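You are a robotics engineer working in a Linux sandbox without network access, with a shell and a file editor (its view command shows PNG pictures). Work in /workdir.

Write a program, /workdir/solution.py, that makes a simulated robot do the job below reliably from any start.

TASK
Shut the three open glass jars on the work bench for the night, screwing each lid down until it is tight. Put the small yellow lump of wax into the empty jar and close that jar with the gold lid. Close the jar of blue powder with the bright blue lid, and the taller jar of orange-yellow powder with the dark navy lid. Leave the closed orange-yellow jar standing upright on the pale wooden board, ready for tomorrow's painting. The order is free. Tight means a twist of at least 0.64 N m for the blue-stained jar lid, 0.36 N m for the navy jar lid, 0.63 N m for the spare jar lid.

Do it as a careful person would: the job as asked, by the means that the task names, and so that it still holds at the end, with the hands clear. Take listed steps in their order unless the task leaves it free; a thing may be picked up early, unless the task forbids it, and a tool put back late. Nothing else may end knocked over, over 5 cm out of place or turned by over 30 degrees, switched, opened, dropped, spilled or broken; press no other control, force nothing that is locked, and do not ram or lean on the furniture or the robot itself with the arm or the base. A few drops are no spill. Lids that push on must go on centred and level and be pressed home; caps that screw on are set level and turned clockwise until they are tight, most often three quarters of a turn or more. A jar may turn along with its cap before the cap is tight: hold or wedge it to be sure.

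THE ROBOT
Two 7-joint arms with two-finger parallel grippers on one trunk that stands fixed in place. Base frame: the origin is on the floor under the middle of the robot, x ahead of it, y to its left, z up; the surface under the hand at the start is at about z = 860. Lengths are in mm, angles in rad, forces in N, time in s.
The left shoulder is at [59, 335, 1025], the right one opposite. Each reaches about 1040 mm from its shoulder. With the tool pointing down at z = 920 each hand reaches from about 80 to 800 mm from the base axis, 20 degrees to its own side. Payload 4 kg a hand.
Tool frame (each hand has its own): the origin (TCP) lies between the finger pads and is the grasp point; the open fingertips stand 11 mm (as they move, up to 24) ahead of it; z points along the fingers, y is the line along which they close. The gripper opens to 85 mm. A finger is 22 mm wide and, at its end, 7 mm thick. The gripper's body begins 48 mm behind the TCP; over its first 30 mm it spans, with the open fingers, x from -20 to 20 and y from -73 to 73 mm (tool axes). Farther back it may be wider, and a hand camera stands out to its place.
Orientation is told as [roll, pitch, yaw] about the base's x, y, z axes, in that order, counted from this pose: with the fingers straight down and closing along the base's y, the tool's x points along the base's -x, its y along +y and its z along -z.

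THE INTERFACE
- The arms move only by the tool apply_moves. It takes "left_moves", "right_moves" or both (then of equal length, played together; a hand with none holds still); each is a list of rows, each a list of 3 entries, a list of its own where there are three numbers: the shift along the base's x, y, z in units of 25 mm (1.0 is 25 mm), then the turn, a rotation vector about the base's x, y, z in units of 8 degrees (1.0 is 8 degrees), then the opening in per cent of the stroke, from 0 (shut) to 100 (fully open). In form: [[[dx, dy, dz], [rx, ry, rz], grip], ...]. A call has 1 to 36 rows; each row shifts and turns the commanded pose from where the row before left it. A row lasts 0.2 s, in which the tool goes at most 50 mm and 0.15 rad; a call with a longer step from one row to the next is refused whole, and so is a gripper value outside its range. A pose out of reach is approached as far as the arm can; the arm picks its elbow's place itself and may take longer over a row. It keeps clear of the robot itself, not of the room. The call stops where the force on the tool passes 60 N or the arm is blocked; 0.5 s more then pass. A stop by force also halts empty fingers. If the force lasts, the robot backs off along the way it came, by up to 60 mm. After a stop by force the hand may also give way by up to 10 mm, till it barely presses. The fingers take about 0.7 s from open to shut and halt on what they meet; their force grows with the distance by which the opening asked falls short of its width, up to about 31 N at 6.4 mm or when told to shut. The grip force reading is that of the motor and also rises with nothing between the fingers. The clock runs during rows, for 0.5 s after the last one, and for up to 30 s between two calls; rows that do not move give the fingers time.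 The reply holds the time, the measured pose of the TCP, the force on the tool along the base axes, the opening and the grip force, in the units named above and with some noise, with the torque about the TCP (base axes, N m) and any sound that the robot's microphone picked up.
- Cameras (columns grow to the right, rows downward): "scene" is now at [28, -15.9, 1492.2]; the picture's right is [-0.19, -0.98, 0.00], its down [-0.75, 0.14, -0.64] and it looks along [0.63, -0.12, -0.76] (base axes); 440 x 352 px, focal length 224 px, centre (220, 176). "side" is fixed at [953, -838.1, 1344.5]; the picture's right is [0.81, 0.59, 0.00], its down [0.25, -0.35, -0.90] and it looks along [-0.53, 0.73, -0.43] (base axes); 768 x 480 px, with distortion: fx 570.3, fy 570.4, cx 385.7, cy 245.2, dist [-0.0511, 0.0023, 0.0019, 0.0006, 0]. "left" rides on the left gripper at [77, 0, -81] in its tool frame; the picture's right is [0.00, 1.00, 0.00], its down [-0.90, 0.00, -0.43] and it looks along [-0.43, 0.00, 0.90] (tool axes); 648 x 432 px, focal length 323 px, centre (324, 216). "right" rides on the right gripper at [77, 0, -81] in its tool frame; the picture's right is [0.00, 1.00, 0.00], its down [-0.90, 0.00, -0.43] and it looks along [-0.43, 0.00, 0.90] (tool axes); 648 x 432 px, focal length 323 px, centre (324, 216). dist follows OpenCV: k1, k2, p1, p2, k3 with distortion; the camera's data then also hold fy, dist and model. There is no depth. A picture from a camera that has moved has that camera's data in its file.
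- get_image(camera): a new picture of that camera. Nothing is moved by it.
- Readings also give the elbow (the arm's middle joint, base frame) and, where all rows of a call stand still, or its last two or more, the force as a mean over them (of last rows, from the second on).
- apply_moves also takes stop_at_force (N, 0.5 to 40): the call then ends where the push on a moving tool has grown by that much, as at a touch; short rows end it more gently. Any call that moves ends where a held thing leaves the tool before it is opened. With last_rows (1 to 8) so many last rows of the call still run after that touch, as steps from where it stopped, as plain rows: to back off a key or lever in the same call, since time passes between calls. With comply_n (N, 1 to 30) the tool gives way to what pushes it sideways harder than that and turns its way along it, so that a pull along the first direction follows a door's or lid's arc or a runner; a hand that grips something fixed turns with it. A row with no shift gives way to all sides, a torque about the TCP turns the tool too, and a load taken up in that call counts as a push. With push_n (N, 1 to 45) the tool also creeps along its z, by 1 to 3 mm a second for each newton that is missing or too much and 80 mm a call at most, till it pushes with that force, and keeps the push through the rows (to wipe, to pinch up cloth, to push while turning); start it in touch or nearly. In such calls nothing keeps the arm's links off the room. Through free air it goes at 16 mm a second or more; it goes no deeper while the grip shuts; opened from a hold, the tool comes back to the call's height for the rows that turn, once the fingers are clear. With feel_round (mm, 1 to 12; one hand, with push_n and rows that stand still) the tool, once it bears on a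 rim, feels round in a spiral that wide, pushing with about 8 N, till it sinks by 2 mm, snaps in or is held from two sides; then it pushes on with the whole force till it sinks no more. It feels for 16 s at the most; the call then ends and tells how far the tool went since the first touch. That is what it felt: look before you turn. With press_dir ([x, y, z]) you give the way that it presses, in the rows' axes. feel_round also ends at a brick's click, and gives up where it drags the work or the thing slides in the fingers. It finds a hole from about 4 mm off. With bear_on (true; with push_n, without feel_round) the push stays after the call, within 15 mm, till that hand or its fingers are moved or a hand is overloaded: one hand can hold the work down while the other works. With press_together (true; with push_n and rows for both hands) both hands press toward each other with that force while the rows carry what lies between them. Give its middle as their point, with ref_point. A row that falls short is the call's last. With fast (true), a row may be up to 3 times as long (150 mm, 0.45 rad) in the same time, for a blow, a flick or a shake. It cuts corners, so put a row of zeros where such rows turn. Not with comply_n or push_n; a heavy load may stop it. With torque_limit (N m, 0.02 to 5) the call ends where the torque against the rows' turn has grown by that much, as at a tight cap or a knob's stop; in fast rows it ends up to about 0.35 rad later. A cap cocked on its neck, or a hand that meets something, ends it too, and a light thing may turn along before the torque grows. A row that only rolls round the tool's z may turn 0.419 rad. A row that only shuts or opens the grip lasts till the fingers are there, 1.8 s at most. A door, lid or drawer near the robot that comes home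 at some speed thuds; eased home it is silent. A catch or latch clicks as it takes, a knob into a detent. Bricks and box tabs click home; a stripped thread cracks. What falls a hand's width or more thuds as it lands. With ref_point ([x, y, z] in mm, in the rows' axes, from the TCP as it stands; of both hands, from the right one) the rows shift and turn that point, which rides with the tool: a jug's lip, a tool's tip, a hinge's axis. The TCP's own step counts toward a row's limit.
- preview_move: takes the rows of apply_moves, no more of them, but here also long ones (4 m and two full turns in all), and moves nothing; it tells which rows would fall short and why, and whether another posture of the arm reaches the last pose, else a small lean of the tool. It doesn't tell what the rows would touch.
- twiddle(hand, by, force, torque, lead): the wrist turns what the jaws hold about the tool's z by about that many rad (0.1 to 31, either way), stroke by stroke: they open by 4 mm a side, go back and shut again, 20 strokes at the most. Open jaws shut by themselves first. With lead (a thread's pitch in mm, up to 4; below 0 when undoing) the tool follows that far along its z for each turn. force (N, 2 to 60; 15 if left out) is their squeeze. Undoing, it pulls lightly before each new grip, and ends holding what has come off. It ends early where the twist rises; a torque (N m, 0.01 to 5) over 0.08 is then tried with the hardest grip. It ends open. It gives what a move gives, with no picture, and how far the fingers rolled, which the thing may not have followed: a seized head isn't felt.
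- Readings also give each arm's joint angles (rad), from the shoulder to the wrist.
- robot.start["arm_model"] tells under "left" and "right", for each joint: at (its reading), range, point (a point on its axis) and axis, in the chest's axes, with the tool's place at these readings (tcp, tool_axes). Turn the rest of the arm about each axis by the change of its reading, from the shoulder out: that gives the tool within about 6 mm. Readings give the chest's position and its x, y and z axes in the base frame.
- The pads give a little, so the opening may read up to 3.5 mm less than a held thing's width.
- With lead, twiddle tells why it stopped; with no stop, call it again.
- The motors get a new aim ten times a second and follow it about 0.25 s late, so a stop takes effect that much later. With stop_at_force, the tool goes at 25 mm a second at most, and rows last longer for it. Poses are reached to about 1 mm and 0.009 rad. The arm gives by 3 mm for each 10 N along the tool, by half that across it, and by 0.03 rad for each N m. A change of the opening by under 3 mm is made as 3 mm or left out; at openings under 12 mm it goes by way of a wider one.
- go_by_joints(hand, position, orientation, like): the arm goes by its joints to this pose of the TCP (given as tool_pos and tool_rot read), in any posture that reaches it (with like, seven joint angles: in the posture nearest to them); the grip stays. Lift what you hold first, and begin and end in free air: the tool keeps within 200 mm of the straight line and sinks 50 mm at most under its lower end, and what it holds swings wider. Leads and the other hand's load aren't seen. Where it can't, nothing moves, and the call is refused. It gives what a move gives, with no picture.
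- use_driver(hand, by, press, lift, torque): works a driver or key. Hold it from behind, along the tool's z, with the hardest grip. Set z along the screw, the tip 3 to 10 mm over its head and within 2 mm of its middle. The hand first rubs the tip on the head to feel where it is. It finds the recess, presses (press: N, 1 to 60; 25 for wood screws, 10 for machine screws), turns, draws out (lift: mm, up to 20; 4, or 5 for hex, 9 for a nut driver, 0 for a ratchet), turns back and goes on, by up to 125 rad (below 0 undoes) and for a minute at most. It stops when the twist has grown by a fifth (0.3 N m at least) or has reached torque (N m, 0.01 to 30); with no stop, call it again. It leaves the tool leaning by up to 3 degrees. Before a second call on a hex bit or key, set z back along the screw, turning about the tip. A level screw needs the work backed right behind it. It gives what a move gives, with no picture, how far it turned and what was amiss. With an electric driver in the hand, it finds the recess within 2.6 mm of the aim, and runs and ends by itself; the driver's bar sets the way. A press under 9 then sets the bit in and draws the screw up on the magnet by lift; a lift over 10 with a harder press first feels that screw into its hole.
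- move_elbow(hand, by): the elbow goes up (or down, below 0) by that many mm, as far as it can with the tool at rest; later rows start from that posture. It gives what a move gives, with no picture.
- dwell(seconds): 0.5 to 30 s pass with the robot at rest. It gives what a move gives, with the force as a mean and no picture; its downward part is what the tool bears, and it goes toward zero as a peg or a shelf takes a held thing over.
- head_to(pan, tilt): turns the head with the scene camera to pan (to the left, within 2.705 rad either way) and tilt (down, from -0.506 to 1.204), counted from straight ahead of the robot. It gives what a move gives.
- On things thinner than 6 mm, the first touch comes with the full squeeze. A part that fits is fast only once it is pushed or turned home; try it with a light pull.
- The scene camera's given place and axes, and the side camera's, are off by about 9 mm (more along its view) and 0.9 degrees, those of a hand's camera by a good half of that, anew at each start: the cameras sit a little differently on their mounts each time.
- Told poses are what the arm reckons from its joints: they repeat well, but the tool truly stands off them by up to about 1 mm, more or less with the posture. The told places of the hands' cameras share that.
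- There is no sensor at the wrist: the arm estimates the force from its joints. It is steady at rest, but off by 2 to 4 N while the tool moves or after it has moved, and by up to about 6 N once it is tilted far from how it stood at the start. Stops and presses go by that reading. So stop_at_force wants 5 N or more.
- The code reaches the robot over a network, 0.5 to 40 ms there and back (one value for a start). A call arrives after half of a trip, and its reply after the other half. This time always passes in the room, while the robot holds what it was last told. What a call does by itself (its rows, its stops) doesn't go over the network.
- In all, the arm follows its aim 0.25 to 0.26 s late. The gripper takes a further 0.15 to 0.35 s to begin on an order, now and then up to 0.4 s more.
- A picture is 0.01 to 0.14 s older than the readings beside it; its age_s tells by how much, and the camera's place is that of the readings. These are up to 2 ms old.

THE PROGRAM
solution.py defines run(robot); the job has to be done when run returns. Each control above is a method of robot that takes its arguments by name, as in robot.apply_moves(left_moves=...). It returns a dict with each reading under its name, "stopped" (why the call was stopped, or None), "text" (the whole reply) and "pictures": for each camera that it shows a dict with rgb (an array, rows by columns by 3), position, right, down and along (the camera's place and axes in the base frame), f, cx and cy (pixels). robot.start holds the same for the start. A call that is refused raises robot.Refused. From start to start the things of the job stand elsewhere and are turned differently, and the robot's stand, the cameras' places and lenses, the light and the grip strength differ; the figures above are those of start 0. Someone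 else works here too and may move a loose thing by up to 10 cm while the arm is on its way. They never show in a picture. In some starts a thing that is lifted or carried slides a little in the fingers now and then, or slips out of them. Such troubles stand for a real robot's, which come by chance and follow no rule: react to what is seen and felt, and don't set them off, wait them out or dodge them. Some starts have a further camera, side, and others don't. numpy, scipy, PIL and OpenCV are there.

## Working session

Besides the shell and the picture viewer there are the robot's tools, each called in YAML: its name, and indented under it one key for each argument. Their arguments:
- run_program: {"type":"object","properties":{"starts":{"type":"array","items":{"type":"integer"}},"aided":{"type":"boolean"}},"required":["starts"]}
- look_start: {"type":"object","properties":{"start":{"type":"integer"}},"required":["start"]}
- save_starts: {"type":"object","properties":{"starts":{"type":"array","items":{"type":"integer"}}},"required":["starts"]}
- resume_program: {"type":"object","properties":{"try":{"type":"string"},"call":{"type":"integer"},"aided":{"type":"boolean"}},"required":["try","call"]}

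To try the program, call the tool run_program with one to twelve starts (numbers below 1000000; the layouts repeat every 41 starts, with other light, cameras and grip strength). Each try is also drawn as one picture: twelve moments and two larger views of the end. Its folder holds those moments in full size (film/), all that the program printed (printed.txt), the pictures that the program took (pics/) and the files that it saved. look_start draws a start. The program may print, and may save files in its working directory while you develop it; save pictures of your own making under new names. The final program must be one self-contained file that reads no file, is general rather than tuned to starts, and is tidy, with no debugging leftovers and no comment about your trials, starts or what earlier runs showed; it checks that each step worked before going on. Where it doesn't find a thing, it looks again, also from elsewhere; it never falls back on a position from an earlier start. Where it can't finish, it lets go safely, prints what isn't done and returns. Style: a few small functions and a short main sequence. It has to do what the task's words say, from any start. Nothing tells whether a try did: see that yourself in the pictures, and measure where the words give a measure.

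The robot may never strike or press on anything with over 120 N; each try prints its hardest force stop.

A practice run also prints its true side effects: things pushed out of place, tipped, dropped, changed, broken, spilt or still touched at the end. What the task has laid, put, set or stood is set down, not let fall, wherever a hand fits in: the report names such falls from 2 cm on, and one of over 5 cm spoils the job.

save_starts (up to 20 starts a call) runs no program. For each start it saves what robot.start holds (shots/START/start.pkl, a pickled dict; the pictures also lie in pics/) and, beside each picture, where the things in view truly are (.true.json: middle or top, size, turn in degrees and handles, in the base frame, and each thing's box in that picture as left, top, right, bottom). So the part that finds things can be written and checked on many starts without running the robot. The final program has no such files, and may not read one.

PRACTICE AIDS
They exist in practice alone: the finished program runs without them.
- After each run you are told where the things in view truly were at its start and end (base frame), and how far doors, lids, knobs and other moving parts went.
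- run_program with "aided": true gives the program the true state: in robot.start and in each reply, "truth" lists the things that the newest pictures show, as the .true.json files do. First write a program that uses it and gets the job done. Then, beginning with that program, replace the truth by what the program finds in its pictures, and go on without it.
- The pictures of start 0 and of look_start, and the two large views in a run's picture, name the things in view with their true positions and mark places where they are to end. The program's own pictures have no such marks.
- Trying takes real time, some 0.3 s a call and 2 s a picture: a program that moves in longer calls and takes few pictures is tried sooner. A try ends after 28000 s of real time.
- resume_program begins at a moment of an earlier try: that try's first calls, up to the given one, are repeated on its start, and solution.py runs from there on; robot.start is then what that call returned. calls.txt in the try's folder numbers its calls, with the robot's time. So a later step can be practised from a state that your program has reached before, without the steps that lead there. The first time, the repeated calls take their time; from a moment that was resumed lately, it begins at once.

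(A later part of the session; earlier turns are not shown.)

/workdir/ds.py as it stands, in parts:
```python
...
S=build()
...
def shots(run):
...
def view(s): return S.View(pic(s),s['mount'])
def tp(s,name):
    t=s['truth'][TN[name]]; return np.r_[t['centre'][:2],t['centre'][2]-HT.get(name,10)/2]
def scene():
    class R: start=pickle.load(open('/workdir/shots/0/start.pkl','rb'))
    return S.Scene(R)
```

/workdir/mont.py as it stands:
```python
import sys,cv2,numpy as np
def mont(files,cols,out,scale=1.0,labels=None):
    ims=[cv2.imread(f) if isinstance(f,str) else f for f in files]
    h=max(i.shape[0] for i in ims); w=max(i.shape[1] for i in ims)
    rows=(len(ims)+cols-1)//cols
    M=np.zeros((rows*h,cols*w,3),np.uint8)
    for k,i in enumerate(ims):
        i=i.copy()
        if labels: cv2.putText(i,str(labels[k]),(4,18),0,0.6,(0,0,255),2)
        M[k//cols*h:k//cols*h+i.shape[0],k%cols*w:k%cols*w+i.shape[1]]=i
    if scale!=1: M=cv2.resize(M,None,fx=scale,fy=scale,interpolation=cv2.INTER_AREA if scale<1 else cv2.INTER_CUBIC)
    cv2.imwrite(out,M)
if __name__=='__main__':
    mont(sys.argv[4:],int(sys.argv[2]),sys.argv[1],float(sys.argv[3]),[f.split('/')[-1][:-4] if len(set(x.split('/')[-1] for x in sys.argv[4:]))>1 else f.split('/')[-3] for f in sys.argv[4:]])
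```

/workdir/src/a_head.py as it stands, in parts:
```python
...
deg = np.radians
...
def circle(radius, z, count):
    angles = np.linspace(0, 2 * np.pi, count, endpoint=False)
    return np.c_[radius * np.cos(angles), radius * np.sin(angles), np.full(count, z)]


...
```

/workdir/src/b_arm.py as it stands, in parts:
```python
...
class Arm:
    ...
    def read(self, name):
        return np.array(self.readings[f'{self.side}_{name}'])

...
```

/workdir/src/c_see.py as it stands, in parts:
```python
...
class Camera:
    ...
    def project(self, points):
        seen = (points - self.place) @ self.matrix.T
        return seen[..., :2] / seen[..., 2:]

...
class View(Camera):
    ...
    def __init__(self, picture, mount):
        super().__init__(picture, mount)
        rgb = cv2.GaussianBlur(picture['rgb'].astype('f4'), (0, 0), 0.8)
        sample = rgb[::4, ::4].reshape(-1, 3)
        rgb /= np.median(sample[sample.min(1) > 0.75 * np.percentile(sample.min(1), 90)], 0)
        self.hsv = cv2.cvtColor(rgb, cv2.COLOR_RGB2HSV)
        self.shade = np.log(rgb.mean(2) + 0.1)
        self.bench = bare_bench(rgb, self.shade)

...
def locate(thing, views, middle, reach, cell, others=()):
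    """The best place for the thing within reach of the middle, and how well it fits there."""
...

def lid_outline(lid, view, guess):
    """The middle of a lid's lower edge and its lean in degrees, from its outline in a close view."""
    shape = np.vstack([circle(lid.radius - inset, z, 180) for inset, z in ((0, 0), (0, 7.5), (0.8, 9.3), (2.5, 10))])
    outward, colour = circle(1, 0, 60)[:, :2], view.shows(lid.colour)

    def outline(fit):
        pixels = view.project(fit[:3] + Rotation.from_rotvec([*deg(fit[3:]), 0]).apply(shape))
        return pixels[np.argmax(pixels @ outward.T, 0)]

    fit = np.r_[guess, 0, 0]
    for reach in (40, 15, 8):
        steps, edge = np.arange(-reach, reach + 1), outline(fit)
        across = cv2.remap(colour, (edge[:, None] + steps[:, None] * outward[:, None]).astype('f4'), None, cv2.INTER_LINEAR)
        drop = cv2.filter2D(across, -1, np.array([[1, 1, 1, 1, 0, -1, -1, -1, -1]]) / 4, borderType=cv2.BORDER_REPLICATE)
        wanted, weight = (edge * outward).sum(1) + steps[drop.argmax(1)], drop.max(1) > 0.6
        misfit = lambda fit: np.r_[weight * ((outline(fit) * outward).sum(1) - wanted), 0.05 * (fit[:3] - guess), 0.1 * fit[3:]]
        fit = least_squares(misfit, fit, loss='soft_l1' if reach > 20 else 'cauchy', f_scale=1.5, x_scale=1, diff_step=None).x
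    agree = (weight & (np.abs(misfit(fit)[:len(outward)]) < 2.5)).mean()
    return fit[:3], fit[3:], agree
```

```bash
cd /workdir && python - <<'E'
import re
s=open('src/c_see.py').read()
i=s.index('def lid_outline')
s=s[:i]+'''def lid_outline(lid, view, guess, trust=0.0):
    """The middle of a lid's lower edge and its lean in degrees, from its outline in a close view.

    With trust, the guess's height and a level lid are taken as given. Also tells how much of the outline fits.
    """
    shape = np.vstack([circle(lid.radius - inset, z, 180) for inset, z in PROFILE])
    outward = circle(1, 0, 60)[:, :2]
    own = np.median(cv2.getRectSubPix(view.rgb, (30, 30), view.project(guess + [0, 0, 10])), (0, 1))
    tint = view.rgb @ (own - own.mean()) / (3 * own.var() + 1e-3)

    def outline(fit):
        pixels = view.project(fit[:3] + Rotation.from_rotvec([*deg(fit[3:]), 0]).apply(shape))
        return pixels[np.argmax(pixels @ outward.T, 0)]

    def misfit(fit):
        return np.r_[clear * ((outline(fit) * outward).sum(1) - wanted)]

    fit = start = np.r_[guess, 0, 0]
    prior = np.array([0.05, 0.05, 0.05 + trust, 0.1 + trust, 0.1 + trust])
    for reach in (40, 15, 8):
        steps, edge = np.arange(-reach, reach + 1), outline(fit)
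        rays = (edge[:, None] + steps[:, None] * outward[:, None]).astype('f4')
        across = np.clip(cv2.remap(tint.astype('f4'), rays, None, cv2.INTER_LINEAR), 0, 1)
        drop = cv2.filter2D(across, -1, np.array([[1, 2, 1, 0, -1, -2, -1]]) / 4, borderType=cv2.BORDER_REPLICATE)
        crest = np.maximum(drop - 0.7 * drop.max(1, keepdims=True), 0) * (np.abs(steps - steps[drop.argmax(1), None]) < 3) + 1e-9
        wanted, clear = (edge * outward).sum(1) + crest @ steps / crest.sum(1), drop.max(1) > 0.2
        fit = start + least_squares(lambda change: np.r_[misfit(start + change), prior * change], fit - start,
                                    loss=lambda z: robust(z, len(outward), reach), f_scale=1.5).x
    return fit[:3], fit[3:], (clear & (np.abs(misfit(fit)) < 2.5)).mean()


def robust(z, n, reach):
    r = np.array([np.log1p(z), 1 / (1 + z), -1 / (1 + z) ** 2]) if reach < 20 else np.array([2 * ((1 + z) ** .5 - 1), (1 + z) ** -.5, -.5 * (1 + z) ** -1.5])
    r[:, n:] = np.array([z, 1 + 0 * z, 0 * z])[:, n:]
    return r
PROFILE = ((0, 0), (0, 7.5), (0.8, 9.3), (2.5, 10))


'''
s=s.replace("        self.hsv = cv2.cvtColor(rgb, cv2.COLOR_RGB2HSV)\n","        self.rgb, self.hsv = rgb, cv2.cvtColor(rgb, cv2.COLOR_RGB2HSV)\n")
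open('src/c_see.py','w').write(s)
E
cat > el.py <<'E'
from ds import *
A=[s for r in sys.argv[1:] for s in shots(r)]
sc=scene(); T={t.name:t for t in sc.loose}; ims=[]
for s in A:
    if s['tag'].startswith('rim'):
        jar=T[s['tag'][4:]]; jar.capped=False; p=tp(s,jar.name); p[2]=860; v=view(s); rim,b=S.locate(jar,[v],p+[1.3,-.9,0],7,.25); h=s['pose'][3]; M=np.array([[np.cos(h),np.sin(h)],[-np.sin(h),np.cos(h)]])
        e0=rim-p; print(s['file'][5:],jar.name,'rim',(M@e0[:2]).round(1),round(b,2)); k=0
    if s['tag'].startswith('lid'):
        th=T[s['tag'][4:]]; p=tp(s,th.name); v=view(s); q,l,a=S.lid_outline(th,v,p+[2,-2,1]); e=q-p; k+=1
        z=[0,p[2],860+jar.height-4.7,860+jar.height-7][k]
        q2,l2,a2=S.lid_outline(th,v,np.r_[q[:2],z],20)
        print('   lid',k,'free vs rim',(M@(q-rim)[:2]).round(1),(q[2]-z).round(1),'lean',(M@l).round(1),'ag',a.round(2),'| fixed vs rim',(M@(q2-rim)[:2]).round(1),a2.round(2))
        im=cv2.imread(s['file'])[130:340,190:460].copy(); im=cv2.resize(im,None,fx=2,fy=2,interpolation=cv2.INTER_CUBIC)
        sh=np.vstack([S.circle(th.radius-i,z,40) for i,z in S.PROFILE]); px=v.project(q+S.Rotation.from_rotvec([*S.deg(l),0]).apply(sh))
        for x,y in px: cv2.circle(im,(int(round((x-190+.5)*2-.5)),int(round((y-130+.5)*2-.5))),1,(0,0,255),-1)
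        ims.append(im)
mont(ims[1:18:2],3,'v/m.png')
E
python el.py runs/019_start{16,0,7,13}
```

```text
019_start16/pics/076_right.png orange-yellow jar rim [0.9 0.4] 0.89
   lid 1 free vs rim [2.1 0.6] -1.1 lean [0.3 1.3] ag 0.98 | fixed vs rim [1.8 0.5] 0.68
   lid 2 free vs rim [2.1 0.3] -1.1 lean [0.  0.7] ag 0.97 | fixed vs rim [1.7 0.3] 0.78
   lid 3 free vs rim [2.4 0.1] -2.2 lean [-0.3  0.4] ag 0.93 | fixed vs rim [1.2 0.2] 0.4
019_start16/pics/196_right.png empty jar rim [1.3 0.1] 0.8
   lid 1 free vs rim [1.4 1. ] -0.3 lean [0.4 0.1] ag 1.0 | fixed vs rim [1.3 1. ] 1.0
   lid 2 free vs rim [1.3 0.2] -0.6 lean [0.1 0.3] ag 1.0 | fixed vs rim [1.  0.2] 1.0
   lid 3 free vs rim [-0.7  0.1] -1.2 lean [0.  0.5] ag 1.0 | fixed vs rim [-1.2  0. ] 0.83
019_start16/pics/266_right.png blue jar rim [1.  0.6] 0.91
   lid 1 free vs rim [1.2 1.2] -1.2 lean [ 0.3 -0.7] ag 0.93 | fixed vs rim [0.4 1.1] 0.77
   lid 2 free vs rim [1.2 0.3] -1.3 lean [-0.  -0.1] ag 0.9 | fixed vs rim [0.4 0.3] 0.82
   lid 3 free vs rim [ 0.2 -0.3] -2.0 lean [0.1 0.4] ag 0.95 | fixed vs rim [-0.9 -0.3] 0.4
019_start0/pics/077_right.png orange-yellow jar rim [-0.2 -0.2] 0.84
   lid 1 free vs rim [ 1.  -0.2] 0.1 lean [-1.1  0.4] ag 0.87 | fixed vs rim [ 1.3 -0.2] 0.85
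   lid 2 free vs rim [ 1.7 -0.6] -0.3 lean [0.  0.2] ag 0.8 | fixed vs rim [ 1.6 -0.7] 0.8
   lid 3 free vs rim [ 1.7 -0.8] -1.2 lean [0.  0.4] ag 0.92 | fixed vs rim [ 1.2 -0.8] 0.77
019_start0/pics/182_right.png blue jar rim [ 0.1 -0.6] 0.92
   lid 1 free vs rim [1.  0.3] -0.8 lean [0.3 0.4] ag 1.0 | fixed vs rim [0.7 0.2] 0.88
   lid 2 free vs rim [ 1.4 -0.2] -0.8 lean [ 0.2 -0. ] ag 0.98 | fixed vs rim [ 0.9 -0.3] 0.98
   lid 3 free vs rim [ 1.6 -0.2] -1.8 lean [-0.2  0. ] ag 0.97 | fixed vs rim [ 0.6 -0.3] 0.57
019_start7/pics/077_right.png orange-yellow jar rim [-0.6 -0.6] 0.92
   lid 1 free vs rim [2.8 1.2] -0.6 lean [-0.6  0.4] ag 0.75 | fixed vs rim [2.7 1.1] 0.7
   lid 2 free vs rim [3.  0.9] 3.5 lean [-0.5  0.6] ag 0.77 | fixed vs rim [ 5.9 -0.1] 0.43
   lid 3 free vs rim [ 1.8 -0.1] -1.8 lean [0.2 0.8] ag 0.95 | fixed vs rim [1.1 0. ] 0.42
019_start13/pics/060_right.png orange-yellow jar rim [ 0.  -0.6] 0.94
   lid 1 free vs rim [0.5 0.1] -1.7 lean [0.2 1. ] ag 0.98 | fixed vs rim [0.  0.3] 0.45
   lid 2 free vs rim [0.5 0.4] 3.2 lean [0.2 0.6] ag 0.93 | fixed vs rim [ 2.4 -0.5] 0.33
   lid 3 free vs rim [ 2.2 -0.2] -2.8 lean [-0.3  0. ] ag 0.82 | fixed vs rim [0.8 0.6] 0.4
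019_start13/pics/166_right.png blue jar rim [ 0.2 -0.6] 0.95
   lid 1 free vs rim [1.  0.6] -1.2 lean [0.6 1. ] ag 1.0 | fixed vs rim [0.7 0.6] 0.63
   lid 2 free vs rim [ 0.9 -0.2] -0.8 lean [0.4 0.7] ag 0.98 | fixed vs rim [ 0.7 -0.2] 0.93
   lid 3 free vs rim [ 1. -0.] -1.7 lean [-0.   0.6] ag 0.95 | fixed vs rim [0.4 0.2] 0.52
```

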